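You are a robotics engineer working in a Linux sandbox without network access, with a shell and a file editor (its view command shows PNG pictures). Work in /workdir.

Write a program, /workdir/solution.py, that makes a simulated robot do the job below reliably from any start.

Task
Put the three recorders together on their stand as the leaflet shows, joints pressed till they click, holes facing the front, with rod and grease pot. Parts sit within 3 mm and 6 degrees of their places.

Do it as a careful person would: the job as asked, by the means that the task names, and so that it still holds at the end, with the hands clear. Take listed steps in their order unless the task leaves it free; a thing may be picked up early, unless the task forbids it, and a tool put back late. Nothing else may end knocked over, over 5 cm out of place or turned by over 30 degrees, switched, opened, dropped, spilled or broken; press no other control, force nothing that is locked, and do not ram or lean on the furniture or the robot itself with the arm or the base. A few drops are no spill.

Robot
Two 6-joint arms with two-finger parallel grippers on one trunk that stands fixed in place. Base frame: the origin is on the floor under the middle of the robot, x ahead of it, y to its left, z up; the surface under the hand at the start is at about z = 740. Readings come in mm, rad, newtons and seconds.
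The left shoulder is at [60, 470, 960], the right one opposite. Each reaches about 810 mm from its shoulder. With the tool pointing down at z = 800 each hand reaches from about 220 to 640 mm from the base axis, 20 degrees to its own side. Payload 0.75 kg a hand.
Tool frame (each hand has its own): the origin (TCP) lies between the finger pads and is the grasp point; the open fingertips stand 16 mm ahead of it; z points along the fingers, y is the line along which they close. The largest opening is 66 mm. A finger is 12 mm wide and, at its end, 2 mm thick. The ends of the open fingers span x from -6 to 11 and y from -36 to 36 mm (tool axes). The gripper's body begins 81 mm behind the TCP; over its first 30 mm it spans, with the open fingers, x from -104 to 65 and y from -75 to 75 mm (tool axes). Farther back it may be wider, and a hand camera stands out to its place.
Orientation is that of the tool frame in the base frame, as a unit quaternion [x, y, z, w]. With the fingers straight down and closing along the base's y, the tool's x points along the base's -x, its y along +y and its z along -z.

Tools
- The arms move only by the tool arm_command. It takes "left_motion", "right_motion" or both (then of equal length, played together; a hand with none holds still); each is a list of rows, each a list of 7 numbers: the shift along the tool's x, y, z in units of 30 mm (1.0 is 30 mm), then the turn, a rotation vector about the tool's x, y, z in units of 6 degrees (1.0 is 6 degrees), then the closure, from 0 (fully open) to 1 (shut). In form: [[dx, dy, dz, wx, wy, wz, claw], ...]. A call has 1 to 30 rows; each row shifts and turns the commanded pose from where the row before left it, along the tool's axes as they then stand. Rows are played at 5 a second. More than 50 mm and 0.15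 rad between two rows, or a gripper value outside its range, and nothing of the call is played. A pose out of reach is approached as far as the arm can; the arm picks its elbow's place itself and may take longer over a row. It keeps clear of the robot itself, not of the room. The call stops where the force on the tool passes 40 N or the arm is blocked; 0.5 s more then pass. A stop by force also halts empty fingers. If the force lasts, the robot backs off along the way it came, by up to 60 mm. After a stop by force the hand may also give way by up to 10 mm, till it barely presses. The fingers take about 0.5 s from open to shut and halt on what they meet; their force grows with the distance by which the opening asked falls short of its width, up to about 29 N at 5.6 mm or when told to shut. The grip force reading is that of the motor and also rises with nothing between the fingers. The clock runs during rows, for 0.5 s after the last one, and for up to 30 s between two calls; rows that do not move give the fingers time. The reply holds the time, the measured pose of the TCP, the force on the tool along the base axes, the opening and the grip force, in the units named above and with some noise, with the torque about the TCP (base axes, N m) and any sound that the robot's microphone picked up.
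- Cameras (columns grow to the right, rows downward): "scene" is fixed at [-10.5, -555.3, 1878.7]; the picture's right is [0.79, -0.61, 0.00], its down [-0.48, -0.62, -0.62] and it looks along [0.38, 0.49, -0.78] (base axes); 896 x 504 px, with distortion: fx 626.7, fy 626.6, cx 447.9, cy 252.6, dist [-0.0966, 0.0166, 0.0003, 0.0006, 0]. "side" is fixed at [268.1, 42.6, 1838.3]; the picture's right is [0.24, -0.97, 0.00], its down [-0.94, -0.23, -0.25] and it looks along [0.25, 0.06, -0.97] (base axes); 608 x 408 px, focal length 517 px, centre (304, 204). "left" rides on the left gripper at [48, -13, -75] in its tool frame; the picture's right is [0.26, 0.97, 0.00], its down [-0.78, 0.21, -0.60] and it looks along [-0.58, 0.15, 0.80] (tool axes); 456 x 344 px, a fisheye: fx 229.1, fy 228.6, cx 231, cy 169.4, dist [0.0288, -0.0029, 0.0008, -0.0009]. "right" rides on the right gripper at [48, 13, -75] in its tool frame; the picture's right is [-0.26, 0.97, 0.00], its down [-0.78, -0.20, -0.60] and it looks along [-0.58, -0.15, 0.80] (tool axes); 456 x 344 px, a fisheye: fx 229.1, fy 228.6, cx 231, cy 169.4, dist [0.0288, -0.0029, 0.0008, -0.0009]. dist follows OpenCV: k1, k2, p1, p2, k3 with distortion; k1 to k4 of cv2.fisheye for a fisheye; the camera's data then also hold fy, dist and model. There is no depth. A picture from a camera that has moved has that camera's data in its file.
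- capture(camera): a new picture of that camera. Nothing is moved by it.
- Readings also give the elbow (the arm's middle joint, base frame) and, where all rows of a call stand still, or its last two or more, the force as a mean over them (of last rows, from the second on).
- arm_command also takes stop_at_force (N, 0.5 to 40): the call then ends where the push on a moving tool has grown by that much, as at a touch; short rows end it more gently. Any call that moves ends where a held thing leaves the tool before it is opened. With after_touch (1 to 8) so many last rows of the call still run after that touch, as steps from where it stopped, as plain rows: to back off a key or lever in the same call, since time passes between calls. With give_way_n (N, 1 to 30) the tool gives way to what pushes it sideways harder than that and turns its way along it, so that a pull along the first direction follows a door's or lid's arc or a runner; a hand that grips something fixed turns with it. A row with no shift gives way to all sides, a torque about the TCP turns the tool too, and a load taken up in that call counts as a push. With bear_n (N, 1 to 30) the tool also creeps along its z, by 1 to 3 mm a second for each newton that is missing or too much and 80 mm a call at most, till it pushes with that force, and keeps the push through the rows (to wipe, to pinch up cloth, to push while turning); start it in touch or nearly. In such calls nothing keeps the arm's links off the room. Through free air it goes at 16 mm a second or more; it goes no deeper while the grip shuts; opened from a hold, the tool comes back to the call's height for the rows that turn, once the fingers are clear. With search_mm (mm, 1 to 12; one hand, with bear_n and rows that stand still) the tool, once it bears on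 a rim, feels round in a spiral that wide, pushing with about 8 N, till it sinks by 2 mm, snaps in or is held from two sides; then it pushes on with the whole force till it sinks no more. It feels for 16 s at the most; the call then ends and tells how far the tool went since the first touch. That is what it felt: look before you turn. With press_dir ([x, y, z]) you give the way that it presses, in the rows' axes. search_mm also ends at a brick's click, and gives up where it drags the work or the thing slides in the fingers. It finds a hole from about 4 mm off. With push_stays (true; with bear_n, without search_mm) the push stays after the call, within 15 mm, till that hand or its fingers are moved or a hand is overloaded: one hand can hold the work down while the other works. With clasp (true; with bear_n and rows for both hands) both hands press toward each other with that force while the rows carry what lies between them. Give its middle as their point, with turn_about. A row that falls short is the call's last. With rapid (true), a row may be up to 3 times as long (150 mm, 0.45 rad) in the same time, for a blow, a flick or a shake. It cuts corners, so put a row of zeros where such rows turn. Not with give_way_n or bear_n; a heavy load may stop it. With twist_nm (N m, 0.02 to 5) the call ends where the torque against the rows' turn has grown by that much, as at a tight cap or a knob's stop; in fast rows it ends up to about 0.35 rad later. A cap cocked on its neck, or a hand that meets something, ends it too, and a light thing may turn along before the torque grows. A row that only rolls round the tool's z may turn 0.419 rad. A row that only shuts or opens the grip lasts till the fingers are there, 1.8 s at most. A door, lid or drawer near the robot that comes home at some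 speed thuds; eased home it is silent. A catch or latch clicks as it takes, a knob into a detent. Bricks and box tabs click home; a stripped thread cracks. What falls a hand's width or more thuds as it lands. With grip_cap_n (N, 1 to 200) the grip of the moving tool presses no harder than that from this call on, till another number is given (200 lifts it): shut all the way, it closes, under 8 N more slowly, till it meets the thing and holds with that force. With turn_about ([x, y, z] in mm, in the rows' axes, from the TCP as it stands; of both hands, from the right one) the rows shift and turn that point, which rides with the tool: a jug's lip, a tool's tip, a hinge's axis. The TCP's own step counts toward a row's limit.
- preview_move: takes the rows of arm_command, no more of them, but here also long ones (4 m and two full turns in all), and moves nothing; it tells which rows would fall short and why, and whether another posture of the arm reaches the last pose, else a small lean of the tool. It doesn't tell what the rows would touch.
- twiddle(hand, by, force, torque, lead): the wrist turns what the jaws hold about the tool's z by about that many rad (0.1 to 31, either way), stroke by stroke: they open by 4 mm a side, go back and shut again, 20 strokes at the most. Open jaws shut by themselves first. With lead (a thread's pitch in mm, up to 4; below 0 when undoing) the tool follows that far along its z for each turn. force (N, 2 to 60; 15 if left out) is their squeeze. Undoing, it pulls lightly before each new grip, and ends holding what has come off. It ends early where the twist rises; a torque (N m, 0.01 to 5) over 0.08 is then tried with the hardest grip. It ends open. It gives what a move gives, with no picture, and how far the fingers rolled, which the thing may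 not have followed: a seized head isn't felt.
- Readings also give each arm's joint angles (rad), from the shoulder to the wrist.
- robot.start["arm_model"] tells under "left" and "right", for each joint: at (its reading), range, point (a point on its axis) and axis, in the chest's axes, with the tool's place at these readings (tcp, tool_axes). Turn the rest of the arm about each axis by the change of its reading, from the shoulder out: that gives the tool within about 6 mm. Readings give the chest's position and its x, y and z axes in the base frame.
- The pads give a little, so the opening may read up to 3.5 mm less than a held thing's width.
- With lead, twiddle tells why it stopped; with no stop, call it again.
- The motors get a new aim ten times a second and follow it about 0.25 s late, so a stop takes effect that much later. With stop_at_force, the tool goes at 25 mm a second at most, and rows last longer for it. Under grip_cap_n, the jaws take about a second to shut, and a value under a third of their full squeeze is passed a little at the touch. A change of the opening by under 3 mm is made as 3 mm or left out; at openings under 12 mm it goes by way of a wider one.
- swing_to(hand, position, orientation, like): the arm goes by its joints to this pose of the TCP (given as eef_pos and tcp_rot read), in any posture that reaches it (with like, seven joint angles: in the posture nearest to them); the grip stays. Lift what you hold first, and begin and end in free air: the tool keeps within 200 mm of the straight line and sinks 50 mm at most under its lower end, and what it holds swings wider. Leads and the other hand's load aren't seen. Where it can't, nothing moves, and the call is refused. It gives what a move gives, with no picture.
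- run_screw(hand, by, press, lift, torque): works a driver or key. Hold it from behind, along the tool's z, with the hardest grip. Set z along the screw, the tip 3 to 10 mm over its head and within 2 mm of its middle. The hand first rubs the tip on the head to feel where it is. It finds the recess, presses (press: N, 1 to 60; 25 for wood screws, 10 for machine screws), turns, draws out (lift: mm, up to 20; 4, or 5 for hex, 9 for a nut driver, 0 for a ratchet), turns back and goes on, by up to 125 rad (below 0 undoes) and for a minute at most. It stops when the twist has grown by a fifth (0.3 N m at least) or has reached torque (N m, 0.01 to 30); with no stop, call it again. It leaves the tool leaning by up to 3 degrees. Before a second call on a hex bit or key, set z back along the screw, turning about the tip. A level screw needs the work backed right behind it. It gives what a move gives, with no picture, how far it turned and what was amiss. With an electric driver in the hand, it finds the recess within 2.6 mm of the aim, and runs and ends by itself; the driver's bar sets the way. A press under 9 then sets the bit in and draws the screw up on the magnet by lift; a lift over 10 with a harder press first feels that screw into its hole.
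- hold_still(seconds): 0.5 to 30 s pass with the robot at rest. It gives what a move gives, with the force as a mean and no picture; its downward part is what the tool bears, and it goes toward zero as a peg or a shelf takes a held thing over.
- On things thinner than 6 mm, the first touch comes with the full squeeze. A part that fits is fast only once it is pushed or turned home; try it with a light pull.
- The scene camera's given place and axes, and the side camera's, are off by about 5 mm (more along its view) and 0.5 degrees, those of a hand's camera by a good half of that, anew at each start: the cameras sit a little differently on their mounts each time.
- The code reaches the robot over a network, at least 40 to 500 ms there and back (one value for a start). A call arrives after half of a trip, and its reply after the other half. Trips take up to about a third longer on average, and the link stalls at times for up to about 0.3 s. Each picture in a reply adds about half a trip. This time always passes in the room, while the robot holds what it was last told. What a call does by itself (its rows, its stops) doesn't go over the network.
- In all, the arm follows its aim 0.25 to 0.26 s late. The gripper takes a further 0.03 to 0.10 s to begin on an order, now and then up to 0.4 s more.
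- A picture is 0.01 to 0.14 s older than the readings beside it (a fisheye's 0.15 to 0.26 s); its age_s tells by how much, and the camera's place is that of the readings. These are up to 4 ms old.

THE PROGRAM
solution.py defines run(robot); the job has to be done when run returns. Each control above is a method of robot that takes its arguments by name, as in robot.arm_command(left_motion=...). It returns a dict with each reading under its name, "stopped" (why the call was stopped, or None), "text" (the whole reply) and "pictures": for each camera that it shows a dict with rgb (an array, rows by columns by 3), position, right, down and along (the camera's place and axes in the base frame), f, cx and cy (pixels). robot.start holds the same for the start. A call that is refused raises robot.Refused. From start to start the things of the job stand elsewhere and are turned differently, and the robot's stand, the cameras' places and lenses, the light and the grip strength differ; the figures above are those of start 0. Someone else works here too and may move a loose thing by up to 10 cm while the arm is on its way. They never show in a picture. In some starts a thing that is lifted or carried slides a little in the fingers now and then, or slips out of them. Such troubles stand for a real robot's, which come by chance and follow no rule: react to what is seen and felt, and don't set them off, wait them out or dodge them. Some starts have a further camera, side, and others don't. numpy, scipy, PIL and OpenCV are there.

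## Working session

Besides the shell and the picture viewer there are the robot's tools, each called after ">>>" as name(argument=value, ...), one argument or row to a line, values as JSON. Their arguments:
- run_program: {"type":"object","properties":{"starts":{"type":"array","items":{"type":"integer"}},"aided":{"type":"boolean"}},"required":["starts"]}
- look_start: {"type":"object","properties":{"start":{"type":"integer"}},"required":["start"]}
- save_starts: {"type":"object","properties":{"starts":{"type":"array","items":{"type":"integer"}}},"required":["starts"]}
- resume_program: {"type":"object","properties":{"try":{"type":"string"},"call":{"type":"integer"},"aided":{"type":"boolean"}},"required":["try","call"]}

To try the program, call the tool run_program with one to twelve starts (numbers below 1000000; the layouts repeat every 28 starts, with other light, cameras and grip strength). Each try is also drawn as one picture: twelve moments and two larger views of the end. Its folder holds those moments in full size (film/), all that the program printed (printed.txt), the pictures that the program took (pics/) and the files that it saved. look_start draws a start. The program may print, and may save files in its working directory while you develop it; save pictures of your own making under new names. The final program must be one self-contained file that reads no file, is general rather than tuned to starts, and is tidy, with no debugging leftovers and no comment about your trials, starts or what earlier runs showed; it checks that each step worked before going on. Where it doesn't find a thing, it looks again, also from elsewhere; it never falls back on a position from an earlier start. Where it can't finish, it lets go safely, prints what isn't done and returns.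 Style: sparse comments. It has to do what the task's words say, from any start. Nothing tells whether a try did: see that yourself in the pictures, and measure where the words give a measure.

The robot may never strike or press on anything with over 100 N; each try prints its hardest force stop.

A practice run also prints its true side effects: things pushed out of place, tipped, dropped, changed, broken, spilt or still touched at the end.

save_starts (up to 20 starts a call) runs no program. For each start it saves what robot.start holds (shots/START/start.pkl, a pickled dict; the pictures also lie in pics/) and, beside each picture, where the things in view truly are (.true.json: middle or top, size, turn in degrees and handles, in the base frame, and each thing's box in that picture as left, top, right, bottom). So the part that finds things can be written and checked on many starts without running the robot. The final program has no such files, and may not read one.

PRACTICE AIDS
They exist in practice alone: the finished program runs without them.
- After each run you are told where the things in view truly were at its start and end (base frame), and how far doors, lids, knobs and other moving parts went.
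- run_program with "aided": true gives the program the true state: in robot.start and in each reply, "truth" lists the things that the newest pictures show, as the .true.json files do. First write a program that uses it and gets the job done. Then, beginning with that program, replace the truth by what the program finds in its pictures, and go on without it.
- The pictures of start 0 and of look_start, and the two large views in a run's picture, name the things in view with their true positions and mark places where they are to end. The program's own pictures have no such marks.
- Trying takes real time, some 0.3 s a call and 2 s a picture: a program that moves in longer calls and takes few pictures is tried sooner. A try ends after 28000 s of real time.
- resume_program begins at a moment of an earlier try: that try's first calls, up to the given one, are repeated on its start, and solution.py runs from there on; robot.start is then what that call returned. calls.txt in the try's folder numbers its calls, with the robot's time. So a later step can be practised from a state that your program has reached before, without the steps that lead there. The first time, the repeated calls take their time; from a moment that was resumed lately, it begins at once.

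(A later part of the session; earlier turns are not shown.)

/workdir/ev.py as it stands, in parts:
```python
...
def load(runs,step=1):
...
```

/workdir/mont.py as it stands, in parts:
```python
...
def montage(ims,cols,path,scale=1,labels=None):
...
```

>>> run_program(
  starts=[67,71,74],
)

```text
start 67: the program ran to its end; ended at 1215 s after 704 calls; force stops 0; side effects: none; picture: runs/026_start67/film.png
truly, at the start (base frame, mm): recorder stand middle [458.0, 147.0, 783.0], turned -78.0 degrees; brown foot joint middle [446.0, -290.0, 792.0], turned -131.0 degrees; cream foot joint middle [382.0, 522.0, 776.0], turned 16.0 degrees; black foot joint middle [554.0, -316.0, 767.0], turned -69.0 degrees; cleaning rod middle [548.0, -201.0, 772.0], turned -89.0 degrees; cork grease pot middle [603.0, 545.0, 750.0], turned -155.0 degrees; brown middle joint middle [547.0, -91.0, 772.0], turned -89.0 degrees; brown head joint middle [559.0, 471.0, 772.0], turned -94.0 degrees; cream middle joint middle [547.0, -146.0, 772.0], turned -89.0 degrees; cream head joint middle [550.0, 337.0, 772.0], turned -94.0 degrees; black middle joint middle [546.0, -36.0, 772.0], turned -89.0 degrees; black head joint middle [554.0, 402.0, 772.0], turned -94.0 degrees; short felted rest middle [554.0, 404.0, 755.0], turned -94.0 degrees; long felted rest middle [550.0, -115.0, 756.0], turned -89.0 degrees
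truly, at the end (base frame, mm): recorder stand middle [458.0, 147.0, 783.0], turned -78.0 degrees; brown foot joint middle [440.0, 233.0, 816.0], turned -78.0 degrees; cream foot joint middle [455.0, 163.0, 800.0], turned -78.0 degrees; black foot joint middle [468.0, 102.0, 791.0], turned -77.0 degrees; cleaning rod middle [503.0, 53.0, 876.0], turned -51.0 degrees; cork grease pot middle [455.0, 45.0, 774.0], turned 163.0 degrees; brown middle joint middle [440.0, 233.0, 966.0], turned -79.0 degrees; brown head joint middle [440.0, 233.0, 1148.0], turned -80.0 degrees; cream middle joint middle [455.0, 163.0, 904.0], turned -78.0 degrees; cream head joint middle [455.0, 163.0, 1029.0], turned -78.0 degrees; black middle joint middle [468.0, 102.0, 869.0], turned -78.0 degrees; black head joint middle [468.0, 102.0, 964.0], turned -78.0 degrees
All three recorders, the rod and the pot are in place.

start 71: the program ran to its end; ended at 1508 s after 774 calls; force stops 0; side effects: none; picture: runs/026_start71/film.png
truly, at the start (base frame, mm): recorder stand middle [491.0, 145.0, 783.0], turned -92.0 degrees; brown foot joint middle [320.0, -233.0, 792.0], turned -94.0 degrees; cream foot joint middle [367.0, 601.0, 776.0], turned 171.0 degrees; black foot joint middle [391.0, -263.0, 767.0], turned -121.0 degrees; cleaning rod middle [545.0, -198.0, 772.0], turned -92.0 degrees; cork grease pot middle [650.0, 517.0, 750.0], turned -73.0 degrees; brown middle joint middle [549.0, -89.0, 772.0], turned -92.0 degrees; brown head joint middle [437.0, 483.0, 772.0], turned -78.0 degrees; cream middle joint middle [546.0, -144.0, 772.0], turned -92.0 degrees; cream head joint middle [464.0, 351.0, 772.0], turned -78.0 degrees; black middle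 joint middle [551.0, -34.0, 772.0], turned -92.0 degrees; black head joint middle [451.0, 415.0, 772.0], turned -78.0 degrees; long felted rest middle [551.0, -113.0, 756.0], turned -92.0 degrees; short felted rest middle [450.0, 417.0, 755.0], turned -78.0 degrees; recorder leaflet middle [791.0, 246.0, 873.0], turned -90.0 degrees
truly, at the end (base frame, mm): recorder stand middle [490.0, 146.0, 783.0], turned -92.0 degrees; brown foot joint middle [493.0, 233.0, 816.0], turned -93.0 degrees; cream foot joint middle [491.0, 161.0, 800.0], turned -94.0 degrees; black foot joint middle [488.0, 100.0, 791.0], turned -91.0 degrees; cleaning rod middle [512.0, 45.0, 876.0], turned -47.0 degrees; cork grease pot middle [462.0, 48.0, 774.0], turned -36.0 degrees; brown middle joint middle [493.0, 234.0, 967.0], turned -93.0 degrees; brown head joint middle [493.0, 234.0, 1148.0], turned -94.0 degrees; cream middle joint middle [491.0, 161.0, 904.0], turned -93.0 degrees; cream head joint middle [491.0, 161.0, 1029.0], turned -94.0 degrees; black middle joint middle [488.0, 100.0, 869.0], turned -92.0 degrees; black head joint middle [488.0, 100.0, 964.0], turned -93.0 degrees
the stand is not where it was
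All three recorders, the rod and the pot are in place.

start 74: the program ran to its end; ended at 1408 s after 784 calls; force stops 0; side effects: none; picture: runs/026_start74/film.png
truly, at the start (base frame, mm): recorder stand middle [489.0, 92.0, 783.0], turned -71.0 degrees; brown foot joint middle [446.0, -360.0, 792.0], turned 172.0 degrees; cream foot joint middle [354.0, 433.0, 776.0], turned -54.0 degrees; black foot joint middle [553.0, -315.0, 767.0], turned -173.0 degrees; cleaning rod middle [508.0, -262.0, 772.0], turned -90.0 degrees; cork grease pot middle [648.0, 523.0, 750.0], turned 56.0 degrees; brown middle joint middle [509.0, -152.0, 772.0], turned -90.0 degrees; brown head joint middle [624.0, 444.0, 772.0], turned -83.0 degrees; cream middle joint middle [508.0, -207.0, 772.0], turned -90.0 degrees; cream head joint middle [641.0, 310.0, 772.0], turned -83.0 degrees; black middle joint middle [508.0, -97.0, 772.0], turned -90.0 degrees; black head joint middle [633.0, 374.0, 772.0], turned -83.0 degrees; long felted rest middle [511.0, -176.0, 756.0], turned -90.0 degrees
truly, at the end (base frame, mm): recorder stand middle [490.0, 90.0, 783.0], turned -71.0 degrees; brown foot joint middle [461.0, 174.0, 816.0], turned -70.0 degrees; cream foot joint middle [485.0, 106.0, 800.0], turned -71.0 degrees; black foot joint middle [505.0, 47.0, 791.0], turned -73.0 degrees; cleaning rod middle [553.0, 3.0, 876.0], turned -54.0 degrees; cork grease pot middle [499.0, -9.0, 774.0], turned 71.0 degrees; brown middle joint middle [461.0, 174.0, 967.0], turned -69.0 degrees; brown head joint middle [461.0, 173.0, 1149.0], turned -69.0 degrees; cream middle joint middle [485.0, 106.0, 904.0], turned -70.0 degrees; cream head joint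 middle [485.0, 106.0, 1029.0], turned -71.0 degrees; black middle joint middle [505.0, 47.0, 869.0], turned -70.0 degrees; black head joint middle [505.0, 47.0, 964.0], turned -71.0 degrees
All three recorders, the rod and the pot are in place.
```

```bash
cd /workdir && md5sum solution.py && ls runs/026_start71 && cat rel.py | head -20 && grep -c snap runs/026_start*/calls.txt
```

```text
31a3d4b9805676ade58ca6b8e80b7c1b  solution.py
calls.txt
film
film.png
pics
printed.txt
solution.py
import sys,glob; sys.path.insert(0,'/workdir/src')
from dev import *
for d in sorted(glob.glob('/workdir/runs/0*'))[int(sys.argv[1]):]:
    try:
        T={}
        for L in looks(d): T.update(L['truth'])
    except Exception as e: continue
    out=[]
    for c in SIZES:
        y=[T[c+' '+k].get('yaw') if c+' '+k in T and (T[c+' '+k].get('tilt') or 0)<5 and T[c+' '+k]['centre'][2]>785 else None for k in ('foot','middle','head')]
        out.append(c+' '+' '.join('  -' if v is None else '%3.0f'%(wrap((v-T['stand']['yaw'])*DEG)/DEG) for v in y))
    print(d[-11:],' | '.join(out))
runs/026_start67/calls.txt:0
runs/026_start71/calls.txt:0
runs/026_start74/calls.txt:0
```

>>> run_program(
  starts=[65,72,76,78],
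)

```text
start 65: the program ran to its end; ended at 1158 s after 614 calls; force stops 0; side effects: none; picture: runs/027_start65/film.png
truly, at the start (base frame, mm): recorder stand middle [467.0, 141.0, 783.0], turned -91.0 degrees; brown foot joint middle [331.0, -189.0, 792.0], turned -138.0 degrees; cream foot joint middle [402.0, 570.0, 776.0], turned 121.0 degrees; black foot joint middle [550.0, -294.0, 767.0], turned -72.0 degrees; cleaning rod middle [517.0, -217.0, 772.0], turned -90.0 degrees; cork grease pot middle [604.0, 581.0, 750.0], turned -126.0 degrees; brown middle joint middle [517.0, -108.0, 772.0], turned -90.0 degrees; brown head joint middle [485.0, 457.0, 772.0], turned -97.0 degrees; cream middle joint middle [516.0, -163.0, 772.0], turned -90.0 degrees; cream head joint middle [469.0, 323.0, 772.0], turned -97.0 degrees; black middle joint middle [516.0, -53.0, 772.0], turned -90.0 degrees; black head joint middle [477.0, 388.0, 772.0], turned -97.0 degrees; long felted rest middle [519.0, -131.0, 756.0], turned -90.0 degrees; short felted rest middle [477.0, 390.0, 755.0], turned -97.0 degrees
truly, at the end (base frame, mm): recorder stand middle [467.0, 141.0, 783.0], turned -91.0 degrees; brown foot joint middle [469.0, 229.0, 816.0], turned -90.0 degrees; cream foot joint middle [467.0, 157.0, 800.0], turned -92.0 degrees; black foot joint middle [465.0, 95.0, 791.0], turned -93.0 degrees; cleaning rod middle [490.0, 37.0, 876.0], turned -50.0 degrees; cork grease pot middle [441.0, 43.0, 774.0], turned -167.0 degrees; brown middle joint middle [468.0, 229.0, 967.0], turned -92.0 degrees; brown head joint middle [468.0, 229.0, 1148.0], turned -92.0 degrees; cream middle joint middle [467.0, 157.0, 904.0], turned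 -94.0 degrees; cream head joint middle [467.0, 157.0, 1029.0], turned -92.0 degrees; black middle joint middle [465.0, 95.0, 869.0], turned -92.0 degrees; black head joint middle [466.0, 95.0, 964.0], turned -93.0 degrees
the pot did not go in
All three recorders, the rod and the pot are in place.

start 72: the program ran to its end; ended at 1452 s after 707 calls; force stops 0; side effects: none; picture: runs/027_start72/film.png
truly, at the start (base frame, mm): recorder stand middle [403.0, 65.0, 783.0], turned 143.0 degrees; brown foot joint middle [445.0, -414.0, 792.0], turned -94.0 degrees; cream foot joint middle [410.0, 417.0, 776.0], turned 122.0 degrees; black foot joint middle [626.0, -371.0, 767.0], turned 108.0 degrees; cleaning rod middle [523.0, -278.0, 772.0], turned -84.0 degrees; cork grease pot middle [470.0, 453.0, 750.0], turned -59.0 degrees; brown middle joint middle [513.0, -169.0, 772.0], turned -85.0 degrees; brown head joint middle [555.0, 375.0, 772.0], turned -90.0 degrees; cream middle joint middle [517.0, -223.0, 772.0], turned -85.0 degrees; cream head joint middle [555.0, 240.0, 772.0], turned -90.0 degrees; black middle joint middle [507.0, -114.0, 772.0], turned -85.0 degrees; black head joint middle [555.0, 305.0, 772.0], turned -90.0 degrees; long felted rest middle [517.0, -192.0, 756.0], turned -85.0 degrees; short felted rest middle [555.0, 307.0, 755.0], turned -90.0 degrees
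truly, at the end (base frame, mm): recorder stand middle [403.0, 65.0, 783.0], turned 143.0 degrees; brown foot joint middle [474.0, 13.0, 816.0], turned 144.0 degrees; cream foot joint middle [416.0, 55.0, 800.0], turned 141.0 degrees; black foot joint middle [366.0, 93.0, 791.0], turned 144.0 degrees; cleaning rod middle [306.0, 101.0, 876.0], turned -14.0 degrees; cork grease pot middle [340.0, 143.0, 774.0], turned -106.0 degrees; brown middle joint middle [474.0, 12.0, 967.0], turned 143.0 degrees; brown head joint middle [474.0, 12.0, 1148.0], turned 143.0 degrees; cream middle joint middle [416.0, 55.0, 904.0], turned 143.0 degrees; cream head joint middle [416.0, 55.0, 1029.0], turned 142.0 degrees; black middle joint middle [366.0, 93.0, 869.0], turned 144.0 degrees; black head joint middle [366.0, 92.0, 964.0], turned 143.0 degrees
All three recorders, the rod and the pot are in place.

start 76: the program ran to its end; ended at 1356 s after 709 calls; force stops 0; side effects: none; picture: runs/027_start76/film.png
truly, at the start (base frame, mm): recorder stand middle [469.0, 147.0, 783.0], turned -72.0 degrees; brown foot joint middle [379.0, -274.0, 792.0], turned -57.0 degrees; cream foot joint middle [354.0, 456.0, 776.0], turned 126.0 degrees; black foot joint middle [495.0, -270.0, 767.0], turned -93.0 degrees; cleaning rod middle [505.0, -203.0, 772.0], turned -92.0 degrees; cork grease pot middle [480.0, 558.0, 750.0], turned 29.0 degrees; brown middle joint middle [509.0, -94.0, 772.0], turned -92.0 degrees; brown head joint middle [545.0, 481.0, 772.0], turned -88.0 degrees; cream middle joint middle [507.0, -149.0, 772.0], turned -92.0 degrees; cream head joint middle [550.0, 346.0, 772.0], turned -88.0 degrees; black middle joint middle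 [511.0, -39.0, 772.0], turned -92.0 degrees; black head joint middle [548.0, 411.0, 772.0], turned -88.0 degrees; short felted rest middle [548.0, 414.0, 755.0], turned -88.0 degrees; long felted rest middle [511.0, -117.0, 756.0], turned -92.0 degrees; recorder leaflet middle [803.0, 212.0, 873.0], turned -94.0 degrees
truly, at the end (base frame, mm): recorder stand middle [469.0, 147.0, 783.0], turned -72.0 degrees; brown foot joint middle [442.0, 230.0, 816.0], turned -71.0 degrees; cream foot joint middle [464.0, 162.0, 800.0], turned -72.0 degrees; black foot joint middle [484.0, 103.0, 791.0], turned -71.0 degrees; cleaning rod middle [525.0, 58.0, 876.0], turned -53.0 degrees; cork grease pot middle [477.0, 45.0, 774.0], turned 137.0 degrees; brown middle joint middle [442.0, 230.0, 966.0], turned -71.0 degrees; brown head joint middle [442.0, 230.0, 1148.0], turned -71.0 degrees; cream middle joint middle [464.0, 162.0, 904.0], turned -72.0 degrees; cream head joint middle [464.0, 162.0, 1029.0], turned -72.0 degrees; black middle joint middle [484.0, 103.0, 869.0], turned -71.0 degrees; black head joint middle [484.0, 103.0, 964.0], turned -71.0 degrees
All three recorders, the rod and the pot are in place.

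start 78: the program ran to its end; ended at 1444 s after 805 calls; force stops 0; side effects: none; picture: runs/027_start78/film.png
truly, at the start (base frame, mm): recorder stand middle [515.0, 164.0, 783.0], turned -89.0 degrees; brown foot joint middle [551.0, -318.0, 792.0], turned -84.0 degrees; cream foot joint middle [419.0, 563.0, 776.0], turned -70.0 degrees; black foot joint middle [623.0, -329.0, 767.0], turned 101.0 degrees; cleaning rod middle [510.0, -203.0, 772.0], turned -93.0 degrees; cork grease pot middle [700.0, 507.0, 750.0], turned -99.0 degrees; brown middle joint middle [517.0, -94.0, 772.0], turned -93.0 degrees; brown head joint middle [548.0, 476.0, 772.0], turned -86.0 degrees; cream middle joint middle [513.0, -149.0, 772.0], turned -93.0 degrees; cream head joint middle [557.0, 341.0, 772.0], turned -86.0 degrees; black middle joint middle [519.0, -39.0, 772.0], turned -93.0 degrees; black head joint middle [553.0, 406.0, 772.0], turned -86.0 degrees; long felted rest middle [518.0, -117.0, 756.0], turned -93.0 degrees; short felted rest middle [553.0, 408.0, 755.0], turned -86.0 degrees
truly, at the end (base frame, mm): recorder stand middle [516.0, 163.0, 783.0], turned -88.0 degrees; brown foot joint middle [514.0, 251.0, 816.0], turned -88.0 degrees; cream foot joint middle [516.0, 179.0, 800.0], turned -86.0 degrees; black foot joint middle [517.0, 117.0, 791.0], turned -87.0 degrees; cleaning rod middle [549.0, 64.0, 876.0], turned -47.0 degrees; cork grease pot middle [496.0, 64.0, 774.0], turned -112.0 degrees; brown middle joint middle [514.0, 251.0, 966.0], turned -89.0 degrees; brown head joint middle [514.0, 250.0, 1148.0], turned -90.0 degrees; cream middle joint middle [516.0, 179.0, 904.0], turned -89.0 degrees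; cream head joint middle [516.0, 179.0, 1029.0], turned -87.0 degrees; black middle joint middle [517.0, 117.0, 869.0], turned -88.0 degrees; black head joint middle [517.0, 116.0, 964.0], turned -87.0 degrees
the rod did not go in
the fingers missed the black head
All three recorders, the rod and the pot are in place.
```

>>> run_program(
  starts=[79,80,81,82],
)

```text
start 79: the program ran to its end; ended at 1556 s after 807 calls; force stops 0; side effects: none; picture: runs/028_start79/film.png
truly, at the start (base frame, mm): recorder stand middle [540.0, 67.0, 783.0], turned -90.0 degrees; brown foot joint middle [391.0, -379.0, 792.0], turned -142.0 degrees; cream foot joint middle [461.0, 504.0, 776.0], turned -117.0 degrees; black foot joint middle [531.0, -400.0, 767.0], turned -43.0 degrees; cleaning rod middle [564.0, -286.0, 772.0], turned -88.0 degrees; cork grease pot middle [440.0, 392.0, 750.0], turned -93.0 degrees; brown middle joint middle [560.0, -176.0, 772.0], turned -88.0 degrees; brown head joint middle [567.0, 386.0, 772.0], turned -86.0 degrees; cream middle joint middle [562.0, -231.0, 772.0], turned -88.0 degrees; cream head joint middle [576.0, 251.0, 772.0], turned -86.0 degrees; black middle joint middle [557.0, -121.0, 772.0], turned -88.0 degrees; black head joint middle [571.0, 316.0, 772.0], turned -86.0 degrees; long felted rest middle [563.0, -200.0, 756.0], turned -88.0 degrees
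truly, at the end (base frame, mm): recorder stand middle [540.0, 66.0, 783.0], turned -90.0 degrees; brown foot joint middle [540.0, 155.0, 816.0], turned -89.0 degrees; cream foot joint middle [540.0, 82.0, 800.0], turned -90.0 degrees; black foot joint middle [540.0, 20.0, 791.0], turned -91.0 degrees; cleaning rod middle [566.0, -38.0, 876.0], turned -60.0 degrees; cork grease pot middle [516.0, -31.0, 774.0], turned -177.0 degrees; brown middle joint middle [540.0, 154.0, 967.0], turned -89.0 degrees; brown head joint middle [540.0, 154.0, 1148.0], turned -90.0 degrees; cream middle joint middle [540.0, 82.0, 904.0], turned -90.0 degrees; cream head joint middle [540.0, 82.0, 1029.0], turned -90.0 degrees; black middle joint middle [540.0, 20.0, 869.0], turned -90.0 degrees; black head joint middle [541.0, 20.0, 964.0], turned -90.0 degrees
All three recorders, the rod and the pot are in place.

start 80: the program ran to its end; ended at 1300 s after 788 calls; force stops 0; side effects: none; picture: runs/028_start80/film.png
truly, at the start (base frame, mm): recorder stand middle [467.0, 94.0, 783.0], turned -120.0 degrees; brown foot joint middle [414.0, -340.0, 792.0], turned -95.0 degrees; cream foot joint middle [438.0, 553.0, 776.0], turned -88.0 degrees; black foot joint middle [490.0, -369.0, 767.0], turned -123.0 degrees; cleaning rod middle [557.0, -254.0, 772.0], turned -90.0 degrees; cork grease pot middle [435.0, 403.0, 750.0], turned -70.0 degrees; brown middle joint middle [558.0, -145.0, 772.0], turned -90.0 degrees; brown head joint middle [662.0, 400.0, 772.0], turned -91.0 degrees; cream middle joint middle [557.0, -200.0, 772.0], turned -90.0 degrees; cream head joint middle [660.0, 265.0, 772.0], turned -91.0 degrees; black middle joint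 middle [557.0, -90.0, 772.0], turned -90.0 degrees; black head joint middle [661.0, 330.0, 772.0], turned -91.0 degrees; short felted rest middle [661.0, 333.0, 755.0], turned -91.0 degrees
truly, at the end (base frame, mm): recorder stand middle [467.0, 94.0, 783.0], turned -120.0 degrees; brown foot joint middle [512.0, 170.0, 816.0], turned -120.0 degrees; cream foot joint middle [476.0, 108.0, 800.0], turned -120.0 degrees; black foot joint middle [444.0, 54.0, 791.0], turned -119.0 degrees; cleaning rod middle [437.0, -9.0, 876.0], turned -52.0 degrees; cork grease pot middle [397.0, 21.0, 774.0], turned 59.0 degrees; brown middle joint middle [512.0, 170.0, 966.0], turned -121.0 degrees; brown head joint middle [512.0, 170.0, 1148.0], turned -120.0 degrees; cream middle joint middle [476.0, 108.0, 904.0], turned -120.0 degrees; cream head joint middle [476.0, 108.0, 1029.0], turned -120.0 degrees; black middle joint middle [444.0, 54.0, 869.0], turned -123.0 degrees; black head joint middle [444.0, 54.0, 963.0], turned -122.0 degrees
the front of the brown head can't be seen in this grasp
All three recorders, the rod and the pot are in place.

start 81: the program ran to its end; ended at 1192 s after 667 calls; force stops 0; side effects: none; picture: runs/028_start81/film.png
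truly, at the start (base frame, mm): recorder stand middle [486.0, 168.0, 783.0], turned -91.0 degrees; brown foot joint middle [347.0, -310.0, 792.0], turned 58.0 degrees; cream foot joint middle [342.0, 552.0, 776.0], turned -153.0 degrees; black foot joint middle [492.0, -233.0, 767.0], turned -86.0 degrees; cleaning rod middle [428.0, -176.0, 772.0], turned -87.0 degrees; cork grease pot middle [474.0, 549.0, 750.0], turned 124.0 degrees; brown middle joint middle [422.0, -67.0, 772.0], turned -87.0 degrees; brown head joint middle [505.0, 475.0, 772.0], turned -90.0 degrees; cream middle joint middle [424.0, -122.0, 772.0], turned -87.0 degrees; cream head joint middle [505.0, 340.0, 772.0], turned -90.0 degrees; black middle joint middle [419.0, -12.0, 772.0], turned -87.0 degrees; black head joint middle [505.0, 405.0, 772.0], turned -90.0 degrees; long felted rest middle [426.0, -90.0, 756.0], turned -87.0 degrees; short felted rest middle [505.0, 408.0, 755.0], turned -90.0 degrees
truly, at the end (base frame, mm): recorder stand middle [486.0, 168.0, 783.0], turned -91.0 degrees; brown foot joint middle [487.0, 256.0, 816.0], turned -91.0 degrees; cream foot joint middle [486.0, 184.0, 800.0], turned -91.0 degrees; black foot joint middle [485.0, 122.0, 791.0], turned -91.0 degrees; cleaning rod middle [513.0, 68.0, 876.0], turned -64.0 degrees; cork grease pot middle [461.0, 70.0, 774.0], turned -137.0 degrees; brown middle joint middle [487.0, 256.0, 967.0], turned -90.0 degrees; brown head joint middle [487.0, 255.0, 1148.0], turned -90.0 degrees; cream middle joint middle [485.0, 184.0, 904.0], turned -93.0 degrees; cream head joint middle [485.0, 184.0, 1029.0], turned -93.0 degrees; black middle joint middle [485.0, 122.0, 869.0], turned -90.0 degrees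; black head joint middle [485.0, 122.0, 964.0], turned -90.0 degrees
All three recorders, the rod and the pot are in place.

start 82: the program ran to its end; ended at 1435 s after 764 calls; force stops 0; side effects: none; picture: runs/028_start82/film.png
truly, at the start (base frame, mm): recorder stand middle [513.0, 61.0, 783.0], turned -91.0 degrees; brown foot joint middle [376.0, -338.0, 792.0], turned -34.0 degrees; cream foot joint middle [439.0, 339.0, 776.0], turned 135.0 degrees; black foot joint middle [444.0, -425.0, 767.0], turned -39.0 degrees; cleaning rod middle [544.0, -287.0, 772.0], turned -85.0 degrees; cork grease pot middle [441.0, 482.0, 750.0], turned -62.0 degrees; brown middle joint middle [535.0, -178.0, 772.0], turned -85.0 degrees; brown head joint middle [614.0, 384.0, 772.0], turned -86.0 degrees; cream middle joint middle [539.0, -233.0, 772.0], turned -85.0 degrees; cream head joint middle [623.0, 249.0, 772.0], turned -86.0 degrees; black middle joint middle [530.0, -124.0, 772.0], turned -85.0 degrees; black head joint middle [619.0, 314.0, 772.0], turned -86.0 degrees; long felted rest middle [540.0, -202.0, 756.0], turned -85.0 degrees; short felted rest middle [619.0, 317.0, 755.0], turned -86.0 degrees
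truly, at the end (base frame, mm): recorder stand middle [513.0, 61.0, 783.0], turned -91.0 degrees; brown foot joint middle [514.0, 149.0, 816.0], turned -89.0 degrees; cream foot joint middle [513.0, 77.0, 800.0], turned -90.0 degrees; black foot joint middle [512.0, 15.0, 791.0], turned -91.0 degrees; cleaning rod middle [537.0, -44.0, 876.0], turned -55.0 degrees; cork grease pot middle [487.0, -37.0, 774.0], turned 55.0 degrees; brown middle joint middle [514.0, 149.0, 966.0], turned -90.0 degrees; brown head joint middle [514.0, 149.0, 1148.0], turned -91.0 degrees; cream middle joint middle [513.0, 77.0, 904.0], turned -92.0 degrees; cream head joint middle [513.0, 77.0, 1029.0], turned -91.0 degrees; black middle joint middle [512.0, 15.0, 869.0], turned -89.0 degrees; black head joint middle [512.0, 15.0, 964.0], turned -91.0 degrees
All three recorders, the rod and the pot are in place.
```

>>> run_program(
  starts=[83,69,60,57],
)

```text
start 83: the program ran to its end; ended at 1424 s after 753 calls; force stops 0; side effects: none; picture: runs/029_start83/film.png
truly, at the start (base frame, mm): recorder stand middle [489.0, 96.0, 783.0], turned -85.0 degrees; brown foot joint middle [383.0, -250.0, 792.0], turned -79.0 degrees; cream foot joint middle [385.0, 550.0, 776.0], turned -35.0 degrees; black foot joint middle [514.0, -332.0, 767.0], turned 133.0 degrees; cleaning rod middle [563.0, -257.0, 772.0], turned -90.0 degrees; cork grease pot middle [606.0, 530.0, 750.0], turned -69.0 degrees; brown middle joint middle [563.0, -148.0, 772.0], turned -90.0 degrees; brown head joint middle [536.0, 426.0, 772.0], turned -96.0 degrees; cream middle joint middle [562.0, -203.0, 772.0], turned -90.0 degrees; cream head joint middle [521.0,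 292.0, 772.0], turned -96.0 degrees; black middle joint middle [562.0, -93.0, 772.0], turned -90.0 degrees; black head joint middle [528.0, 356.0, 772.0], turned -96.0 degrees; long felted rest middle [565.0, -171.0, 756.0], turned -90.0 degrees; short felted rest middle [529.0, 359.0, 755.0], turned -96.0 degrees
truly, at the end (base frame, mm): recorder stand middle [418.0, 124.0, 783.0], turned -89.0 degrees; brown foot joint middle [416.0, 211.0, 816.0], turned -91.0 degrees; cream foot joint middle [417.0, 140.0, 800.0], turned -89.0 degrees; black foot joint middle [418.0, 78.0, 791.0], turned -88.0 degrees; cleaning rod middle [445.0, 23.0, 877.0], turned -48.0 degrees; cork grease pot middle [396.0, 25.0, 774.0], turned 167.0 degrees; brown middle joint middle [416.0, 211.0, 966.0], turned -91.0 degrees; brown head joint middle [417.0, 211.0, 1148.0], turned -91.0 degrees; cream middle joint middle [417.0, 140.0, 904.0], turned -89.0 degrees; cream head joint middle [418.0, 140.0, 1029.0], turned -88.0 degrees; black middle joint middle [418.0, 78.0, 869.0], turned -89.0 degrees; black head joint middle [419.0, 78.0, 964.0], turned -89.0 degrees
the cream foot slipped out of the left hand
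the pot slipped out of the left hand
swing_to was refused: it found no way there; nothing moved
All three recorders, the rod and the pot are in place.

start 69: the program ran to its end; ended at 1392 s after 695 calls; force stops 0; side effects: none; picture: runs/029_start69/film.png
truly, at the start (base frame, mm): recorder stand middle [439.0, 87.0, 783.0], turned 163.0 degrees; brown foot joint middle [465.0, -367.0, 792.0], turned -96.0 degrees; cream foot joint middle [405.0, 424.0, 776.0], turned -113.0 degrees; black foot joint middle [528.0, -401.0, 767.0], turned -118.0 degrees; cleaning rod middle [547.0, -275.0, 772.0], turned -74.0 degrees; cork grease pot middle [477.0, 364.0, 750.0], turned -108.0 degrees; brown middle joint middle [517.0, -170.0, 772.0], turned -74.0 degrees; brown head joint middle [617.0, 374.0, 772.0], turned -71.0 degrees; cream middle joint middle [531.0, -223.0, 772.0], turned -74.0 degrees; cream head joint middle [661.0, 247.0, 772.0], turned -71.0 degrees; black middle joint middle [501.0, -117.0, 772.0], turned -74.0 degrees; black head joint middle [640.0, 308.0, 772.0], turned -71.0 degrees; long felted rest middle [526.0, -192.0, 756.0], turned -74.0 degrees
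truly, at the end (base frame, mm): recorder stand middle [439.0, 87.0, 783.0], turned 163.0 degrees; brown foot joint middle [523.0, 61.0, 816.0], turned 163.0 degrees; cream foot joint middle [455.0, 82.0, 800.0], turned 163.0 degrees; black foot joint middle [395.0, 100.0, 791.0], turned 164.0 degrees; cleaning rod middle [331.0, 92.0, 876.0], turned -16.0 degrees; cork grease pot middle [352.0, 138.0, 774.0], turned -129.0 degrees; brown middle joint middle [523.0, 61.0, 966.0], turned 163.0 degrees; brown head joint middle [523.0, 61.0, 1148.0], turned 163.0 degrees; cream middle joint middle [455.0, 82.0, 904.0], turned 164.0 degrees; cream head joint middle [455.0, 82.0, 1029.0], turned 163.0 degrees; black middle joint middle [395.0, 100.0, 869.0], turned 164.0 degrees; black head joint middle [395.0, 100.0, 964.0], turned 161.0 degrees
the pot slipped out of the left hand
All three recorders, the rod and the pot are in place.

start 60: the simulator could not run this start; take another

start 57: the program ran to its end; ended at 1278 s after 695 calls; force stops 0; side effects: none; picture: runs/029_start57/film.png
truly, at the start (base frame, mm): recorder stand middle [438.0, 157.0, 783.0], turned -29.0 degrees; brown foot joint middle [444.0, -247.0, 792.0], turned 167.0 degrees; cream foot joint middle [404.0, 571.0, 776.0], turned -133.0 degrees; black foot joint middle [519.0, -294.0, 767.0], turned -127.0 degrees; cleaning rod middle [425.0, -180.0, 772.0], turned -87.0 degrees; cork grease pot middle [610.0, 569.0, 750.0], turned -94.0 degrees; brown middle joint middle [420.0, -71.0, 772.0], turned -87.0 degrees; brown head joint middle [440.0, 463.0, 772.0], turned -119.0 degrees; cream middle joint middle [422.0, -126.0, 772.0], turned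 -87.0 degrees; cream head joint middle [375.0, 345.0, 772.0], turned -119.0 degrees; black middle joint middle [417.0, -16.0, 772.0], turned -87.0 degrees; black head joint middle [406.0, 402.0, 772.0], turned -119.0 degrees; long felted rest middle [424.0, -94.0, 756.0], turned -87.0 degrees; short felted rest middle [407.0, 404.0, 755.0], turned -119.0 degrees
truly, at the end (base frame, mm): recorder stand middle [438.0, 157.0, 783.0], turned -29.0 degrees; brown foot joint middle [361.0, 199.0, 816.0], turned -28.0 degrees; cream foot joint middle [424.0, 165.0, 800.0], turned -29.0 degrees; black foot joint middle [479.0, 134.0, 791.0], turned -28.0 degrees; cleaning rod middle [544.0, 130.0, 876.0], turned 16.0 degrees; cork grease pot middle [513.0, 88.0, 774.0], turned 112.0 degrees; brown middle joint middle [361.0, 200.0, 967.0], turned -27.0 degrees; brown head joint middle [362.0, 199.0, 1148.0], turned -27.0 degrees; cream middle joint middle [424.0, 165.0, 904.0], turned -29.0 degrees; cream head joint middle [425.0, 164.0, 1029.0], turned -29.0 degrees; black middle joint middle [479.0, 134.0, 869.0], turned -28.0 degrees; black head joint middle [479.0, 134.0, 964.0], turned -29.0 degrees; short felted rest middle [409.0, 405.0, 755.0], turned -119.0 degrees
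All three recorders, the rod and the pot are in place.
```

```bash
cd /workdir; ls runs | tail -5; ls runs/029_start60 2>/dev/null; ls runs/029_start83/film; ls runs/029_start83/pics | wc -l; ls runs/029_start83/pics | head -8; head -12 runs/029_start83/calls.txt | cut -c1-220
```

```text
028_start82
029_start57
029_start60
029_start69
029_start83
pics
printed.txt
solution.py
00_0s.png
01_30s.png
02_100s.png
03_150s.png
04_211s.png
05_330s.png
06_459s.png
07_719s.png
08_845s.png
09_987s.png
10_1226s.png
11_1424s.png
330
000_left.json
000_left.png
000_right.json
000_right.png
000_scene.json
000_scene.png
000_side.json
000_side.png
1 2.7 s arm_command
2 5.4 s arm_command
3 5.6 s capture
4 11.7 s capture
5 16.9 s arm_command
6 17.1 s capture
7 22.0 s arm_command
8 26.1 s arm_command
9 26.3 s capture
10 30.3 s arm_command
11 30.4 s capture
12 34.8 s arm_command
```

View /workdir/runs/029_start83/film.png

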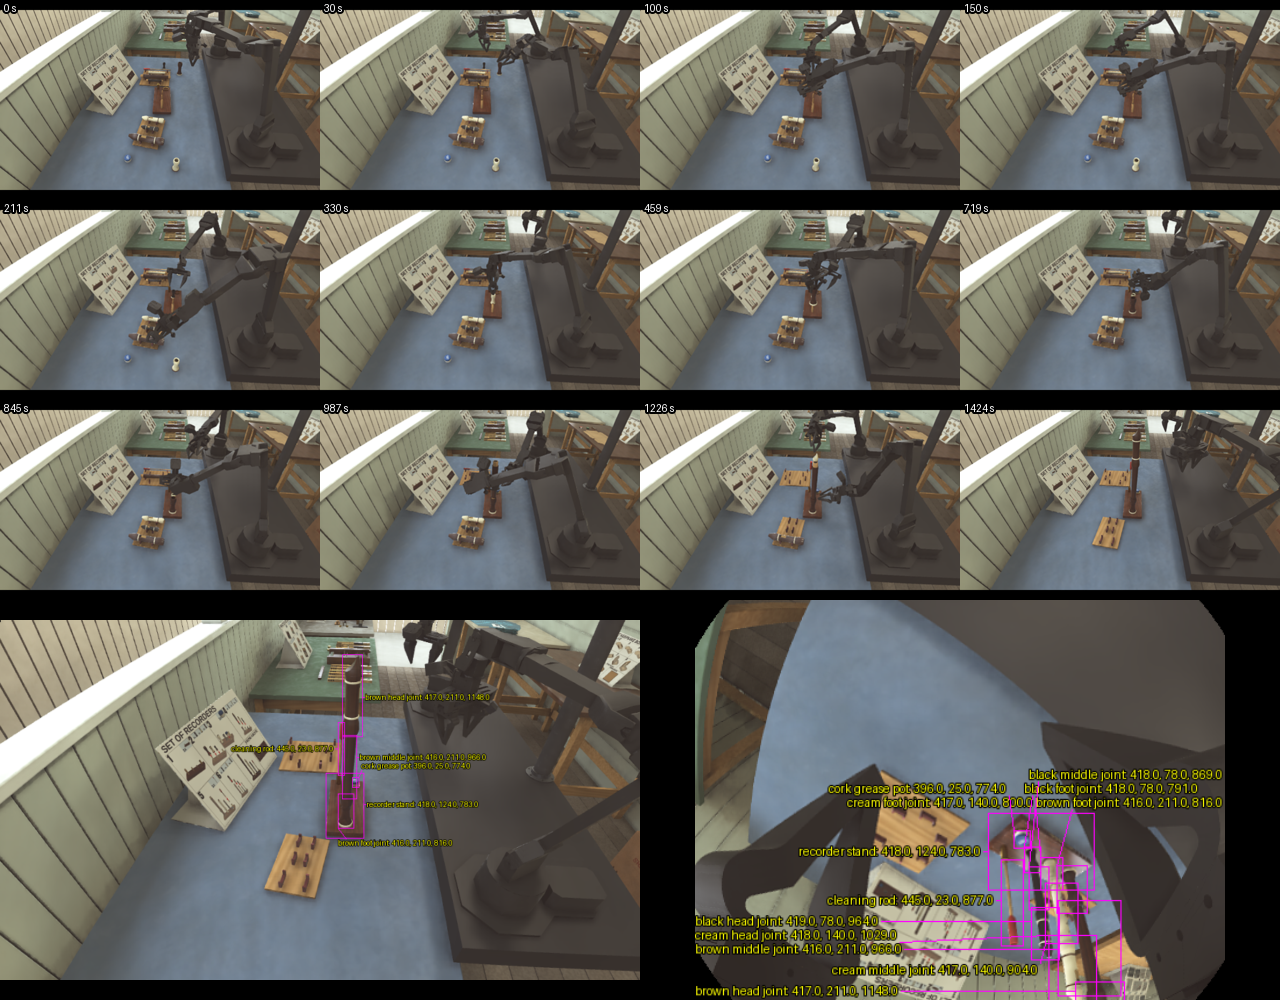

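```bash
cd /workdir && cat runs/029_start60/printed.txt; ls runs/029_start60/pics | wc -l; ls runs/029_start60/pics | tail -4; ls runs/029_start83/pics | grep png | tr '\n' ' '; echo; sed -n 1,60p runs/029_start83/calls.txt | tr '\n' ';'; cat runs/029_start83/printed.txt
```

```text
the right hand can't follow a straight line there
no clear way for the left arm
no clear way for the left arm
no clear way for the left arm
no clear way for the left arm
no clear way for the left arm
no clear way for the left arm
no clear way for the left arm
no clear way for the left arm
no clear way for the left arm
no clear way for the left arm
no clear way for the left arm
no clear way for the left arm
no clear way for the left arm
no clear way for the left arm
no clear way for the left arm
no clear way for the left arm
no clear way for the left arm
no clear way for the left arm
no clear way for the left arm
no clear way for the left arm
no clear way for the left arm
no clear way for the left arm
no clear way for the left arm
no clear way for the left arm
no clear way for the left arm
no clear way for the left arm
no clear way for the left arm
no clear way for the left arm
no clear way for the left arm
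no clear way for the left arm
no clear way for the left arm
no clear way for the left arm
no clear way for the left arm
no clear way for the left arm
no clear way for the left arm
no clear way for the left arm
no clear way for the left arm
no clear way for the left arm
no clear way for the left arm
no clear way for the left arm
no clear way for the left arm
no clear way for the left arm
no clear way for the left arm
no clear way for the left arm
no clear way for the left arm
no clear way for the left arm
no clear way for the left arm
no clear way for the left arm
no clear way for the left arm
no clear way for the left arm
no clear way for the left arm
no clear way for the left arm
no clear way for the left arm
no clear way for the left arm
no clear way for the left arm
no clear way for the left arm
no clear way for the left arm
no clear way for the left arm
no clear way for the left arm
no clear way for the left arm
no clear way for the left arm
no clear way for the left arm
no clear way for the left arm
no clear way for the left arm
no clear way for the left arm
no clear way for the left arm
no clear way for the left arm
no clear way for the left arm
no clear way for the left arm
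no clear way for the left arm
no clear way for the left arm
no clear way for the left arm
no clear way for the left arm
no clear way for the left arm
no clear way for the left arm
no clear way for the left arm
no clear way for the left arm
no clear way for the left arm
no clear way for the left arm
no clear way for the left arm
no clear way for the left arm
no clear way for the left arm
no clear way for the left arm
no clear way for the left arm
no clear way for the left arm
no clear way for the left arm
no clear way for the left arm
no clear way for the left arm
no clear way for the left arm
no clear way for the left arm
no clear way for the left arm
no clear way for the left arm
no clear way for the left arm
no clear way for the left arm
no clear way for the left arm
no clear way for the left arm
no clear way for the left arm
no clear way for the left arm
no clear way for the left arm
no clear way for the left arm
no clear way for the left arm
no clear way for the left arm
no clear way for the left arm
no clear way for the left arm
no clear way for the left arm
no clear way for the left arm
no clear way for the left arm
no clear way for the left arm
no clear way for the left arm
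no clear way for the left arm
Holes not facing the front: black middle, black head
450
994_left.json
994_left.png
996_left.json
996_left.png
000_left.png 000_right.png 000_scene.png 000_side.png 004_scene.png 005_side.png 009_left.png 013_left.png 016_right.png 023_right.png 025_right.png 028_left.png 030_right.png 034_left.png 039_left.png 044_left.png 048_right.png 051_right.png 056_right.png 061_right.png 064_right.png 068_right.png 071_right.png 073_right.png 078_right.png 082_right.png 089_right.png 094_right.png 098_left.png 112_right.png 115_left.png 117_left.png 122_left.png 128_left.png 130_left.png 135_left.png 139_left.png 141_left.png 145_left.png 148_left.png 154_left.png 157_left.png 160_right.png 174_left.png 178_left.png 181_right.png 185_left.png 192_left.png 194_left.png 210_left.png 215_left.png 217_right.png 219_right.png 223_right.png 225_right.png 232_right.png 238_right.png 245_right.png 248_left.png 250_left.png 259_left.png 262_left.png 265_right.png 284_left.png 286_left.png 290_left.png 292_left.png 303_left.png 307_left.png 310_left.png 314_left.png 317_left.png 323_left.png 325_left.png 329_right.png 340_left.png 346_left.png 352_right.png 355_right.png 362_right.png 365_right.png 370_left.png 372_left.png 379_right.png 380_left.png 389_left.png 393_right.png 395_right.png 397_right.png 407_left.png 408_right.png 415_left.png 418_right.png 434_left.png 439_left.png 443_left.png 446_right.png 449_right.png 455_right.png 459_right.png 465_left.png 468_left.png 479_right.png 480_left.png 487_left.png 492_right.png 497_right.png 523_left.png 529_left.png 532_right.png 535_right.png 539_right.png 543_right.png 546_left.png 550_left.png 560_right.png 561_left.png 563_left.png 566_right.png 570_right.png 590_left.png 595_right.png 597_right.png 604_right.png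 608_right.png 612_left.png 617_left.png 629_right.png 635_left.png 638_left.png 642_left.png 649_left.png 651_left.png 654_right.png 673_left.png 676_left.png 681_left.png 683_left.png 689_left.png 693_left.png 696_right.png 712_left.png 714_left.png 717_left.png 722_left.png 724_left.png 732_left.png 736_left.png 742_right.png 745_right.png 758_left.png 766_left.png 768_left.png 774_right.png 777_right.png 789_right.png 794_left.png 797_left.png 799_left.png 801_left.png 803_left.png 805_left.png 807_left.png 809_left.png 811_left.png 
1 2.7 s arm_command;2 5.4 s arm_command;3 5.6 s capture;4 11.7 s capture;5 16.9 s arm_command;6 17.1 s capture;7 22.0 s arm_command;8 26.1 s arm_command;9 26.3 s capture;10 30.3 s arm_command;11 30.4 s capture;12 34.8 s arm_command;13 38.5 s arm_command;14 42.6 s arm_command;15 46.5 s arm_command;16 46.7 s capture;17 50.9 s arm_command;18 51.1 s capture;19 55.7 s arm_command;20 55.9 s capture;21 58.8 s arm_command;22 59.0 s capture;23 63.6 s arm_command;24 67.3 s arm_command;25 67.5 s capture;26 71.8 s arm_command;27 73.1 s swing_to;28 75.2 s arm_command;29 75.4 s capture;30 78.5 s arm_command;31 79.8 s swing_to;32 82.7 s arm_command;33 82.9 s capture;34 88.5 s arm_command;35 93.3 s arm_command;36 93.5 s capture;37 99.7 s arm_command;38 99.9 s capture;39 104.9 s arm_command;40 106.2 s swing_to;41 109.8 s arm_command;42 110.0 s capture;43 113.6 s arm_command;44 114.8 s swing_to;45 117.4 s arm_command;46 117.6 s capture;47 122.9 s arm_command;48 123.1 s capture;49 129.7 s arm_command;50 134.8 s arm_command;51 135.0 s capture;52 140.5 s arm_command;53 140.7 s capture;54 144.5 s arm_command;55 144.7 s capture;56 150.0 s arm_command;57 154.3 s arm_command;58 155.8 s arm_command;59 156.0 s capture;60 157.2 s arm_command;the cream foot slipped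 out of the left hand
the pot slipped out of the left hand
swing_to was refused: it found no way there; nothing moved
All three recorders, the rod and the pot are in place.
```

```bash
cd /workdir && export OMP_NUM_THREADS=1 OPENBLAS_NUM_THREADS=1 && ls runs/029_start60/pics | grep png | sort -n | tr '\n' ' '; echo; cat mont.py; ls -la runs/029_start60; python3 -c "
import json;print(json.load(open('runs/029_start60/pics/996_left.json')))"
```

```text
000_left.png 000_right.png 000_scene.png 000_side.png 004_scene.png 005_side.png 009_left.png 013_left.png 016_right.png 024_right.png 027_right.png 029_left.png 032_right.png 034_left.png 039_left.png 045_left.png 048_left.png 054_right.png 059_right.png 061_right.png 064_right.png 069_right.png 071_right.png 076_right.png 081_right.png 084_right.png 088_right.png 090_right.png 096_right.png 099_right.png 109_right.png 112_right.png 120_right.png 125_left.png 128_left.png 134_left.png 138_left.png 143_right.png 159_left.png 166_left.png 171_left.png 175_left.png 177_left.png 182_left.png 186_left.png 188_left.png 192_left.png 195_left.png 206_left.png 208_left.png 210_left.png 212_left.png 214_left.png 220_left.png 226_left.png 230_left.png 236_left.png 238_left.png 244_left.png 247_left.png 251_right.png 263_left.png 265_right.png 270_right.png 272_right.png 277_right.png 280_right.png 287_right.png 290_right.png 298_right.png 304_left.png 306_left.png 312_left.png 315_left.png 319_right.png 325_right.png 331_right.png 341_left.png 343_left.png 347_left.png 349_left.png 357_left.png 360_left.png 364_right.png 368_right.png 374_right.png 378_right.png 396_left.png 399_left.png 401_left.png 404_left.png 407_left.png 410_left.png 416_left.png 420_left.png 425_right.png 427_right.png 434_left.png 435_right.png 442_right.png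 447_left.png 449_left.png 459_right.png 460_left.png 462_left.png 471_left.png 472_right.png 477_left.png 480_right.png 482_right.png 499_left.png 504_left.png 506_left.png 509_right.png 513_right.png 519_right.png 523_right.png 528_left.png 531_left.png 540_right.png 541_left.png 547_left.png 551_right.png 556_right.png 558_right.png 576_left.png 581_right.png 589_left.png 592_left.png 597_left.png 600_left.png 603_right.png 605_right.png 615_left.png 616_right.png 621_right.png 627_right.png 628_left.png 633_right.png 638_right.png 641_left.png 644_left.png 650_right.png 651_left.png 656_left.png 660_right.png 663_right.png 667_right.png 689_left.png 692_right.png 695_right.png 701_right.png 705_right.png 710_left.png 712_left.png 721_right.png 722_left.png 729_left.png 732_right.png 736_right.png 738_right.png 741_right.png 751_left.png 757_left.png 759_left.png 763_left.png 765_left.png 774_left.png 776_left.png 781_right.png 783_right.png 789_left.png 790_right.png 793_right.png 799_left.png 801_left.png 812_right.png 813_left.png 820_left.png 826_left.png 827_right.png 832_left.png 836_right.png 855_left.png 861_left.png 866_left.png 869_left.png 874_left.png 879_left.png 883_right.png 885_right.png 894_left.png 895_right.png 900_right.png 903_left.png 906_left.png 914_right.png 915_left.png 918_left.png 923_right.png 926_right.png 944_left.png 946_right.png 950_left.png 952_left.png 959_left.png 965_left.png 970_right.png 973_right.png 984_left.png 985_right.png 989_right.png 994_left.png 996_left.png 1006_right.png 1007_left.png 1012_left.png 1016_right.png 1019_right.png 1034_left.png 1043_left.png 1045_left.png 1047_left.png 1049_left.png 1051_left.png 
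import cv2,numpy as np
def montage(ims,cols,path,scale=1,labels=None):
    out=[]
    for i,im in enumerate(ims):
        im=cv2.resize(np.ascontiguousarray(im),None,fx=scale,fy=scale,interpolation=cv2.INTER_CUBIC if scale>=1 else cv2.INTER_AREA) if scale!=1 else im.copy()
        cv2.putText(im,str(labels[i] if labels is not None else i),(4,18),0,0.6,(255,255,0),2); out.append(im)
    H=max(i.shape[0] for i in out); W=max(i.shape[1] for i in out)
    out=[np.pad(i,((0,H-i.shape[0]),(0,W-i.shape[1]),(0,0))) for i in out]
    while len(out)%cols: out.append(out[0]*0)
    cv2.imwrite(path,np.vstack([np.hstack(out[i:i+cols]) for i in range(0,len(out),cols)])[...,::-1])
total 220
drwxr-xr-x  4 agent agent   4096 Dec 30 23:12 .
drwxr-xr-x 60 agent agent   4096 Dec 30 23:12 ..
drwxr-xr-x  2 agent agent  61440 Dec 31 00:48 .link
drwxr-xr-x  2 agent agent  20480 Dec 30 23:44 pics
-rw-r--r--  1 agent agent   3403 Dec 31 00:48 printed.txt
-rw-r--r--  1 agent agent 123603 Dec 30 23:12 solution.py
{'position': [345.6, -20.0, 922.0], 'right': [0.4023, 0.601, -0.6907], 'down': [-0.1553, 0.7883, 0.5953], 'along': [0.9022, -0.1322, 0.4104], 'f': 229.1, 'cx': 231.0, 'cy': 169.4, 'fy': 228.6, 'dist': [0.0288, -0.0029, 0.0008, -0.0009], 'model': 'fisheye', 'age_s': 0.164}
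```

```bash
cd /workdir && export OMP_NUM_THREADS=1 OPENBLAS_NUM_THREADS=1 && cat > pv.py <<'EOF'
import sys,glob,cv2,json
from mont import montage
run=sys.argv[1]; ims=[];lab=[]; sc=1; cols=3
for a in sys.argv[2:]:
    if a[0]=='s': sc=float(a[1:]); continue
    if a[0]=='c': cols=int(a[1:]); continue
    for f in sorted(glob.glob(f'runs/{run}/pics/{int(a):03d}_*.png')):
        ims.append(cv2.imread(f)[...,::-1]); lab.append(f.split('/')[-1][:-4]); j=json.load(open(f[:-3]+'json')); print(lab[-1],j['position'],j['along'])
montage(ims,cols,'v/a.png',sc,lab)
EOF
python3 pv.py 029_start60 1007 1012 1016 1019 1034 1043 1045 1047 1049 1051 c4 s0.85
```

```text
1007_left [374.7, -42.2, 920.9] [0.9049, -0.1276, 0.4059]
1012_left [380.0, 216.6, 1197.4] [0.7946, -0.0883, -0.6007]
1016_right [473.4, 51.4, 1209.7] [-0.5886, 0.7861, -0.1886]
1019_right [466.5, 31.9, 1119.5] [-0.0767, 0.8528, -0.5165]
1034_left [337.7, 216.5, 1162.0] [0.7788, -0.0783, -0.6223]
1043_left [586.9, 135.4, 956.6] [-0.2275, 0.3276, -0.917]
1045_left [569.3, 123.6, 979.4] [-0.21, 0.3255, -0.922]
1047_left [580.0, 172.7, 972.4] [0.2926, -0.0146, -0.9562]
1049_left [568.3, 130.1, 1022.4] [0.4183, 0.324, -0.8486]
1051_left [581.1, 130.8, 1040.6] [-0.0333, 0.1714, -0.9847]
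```

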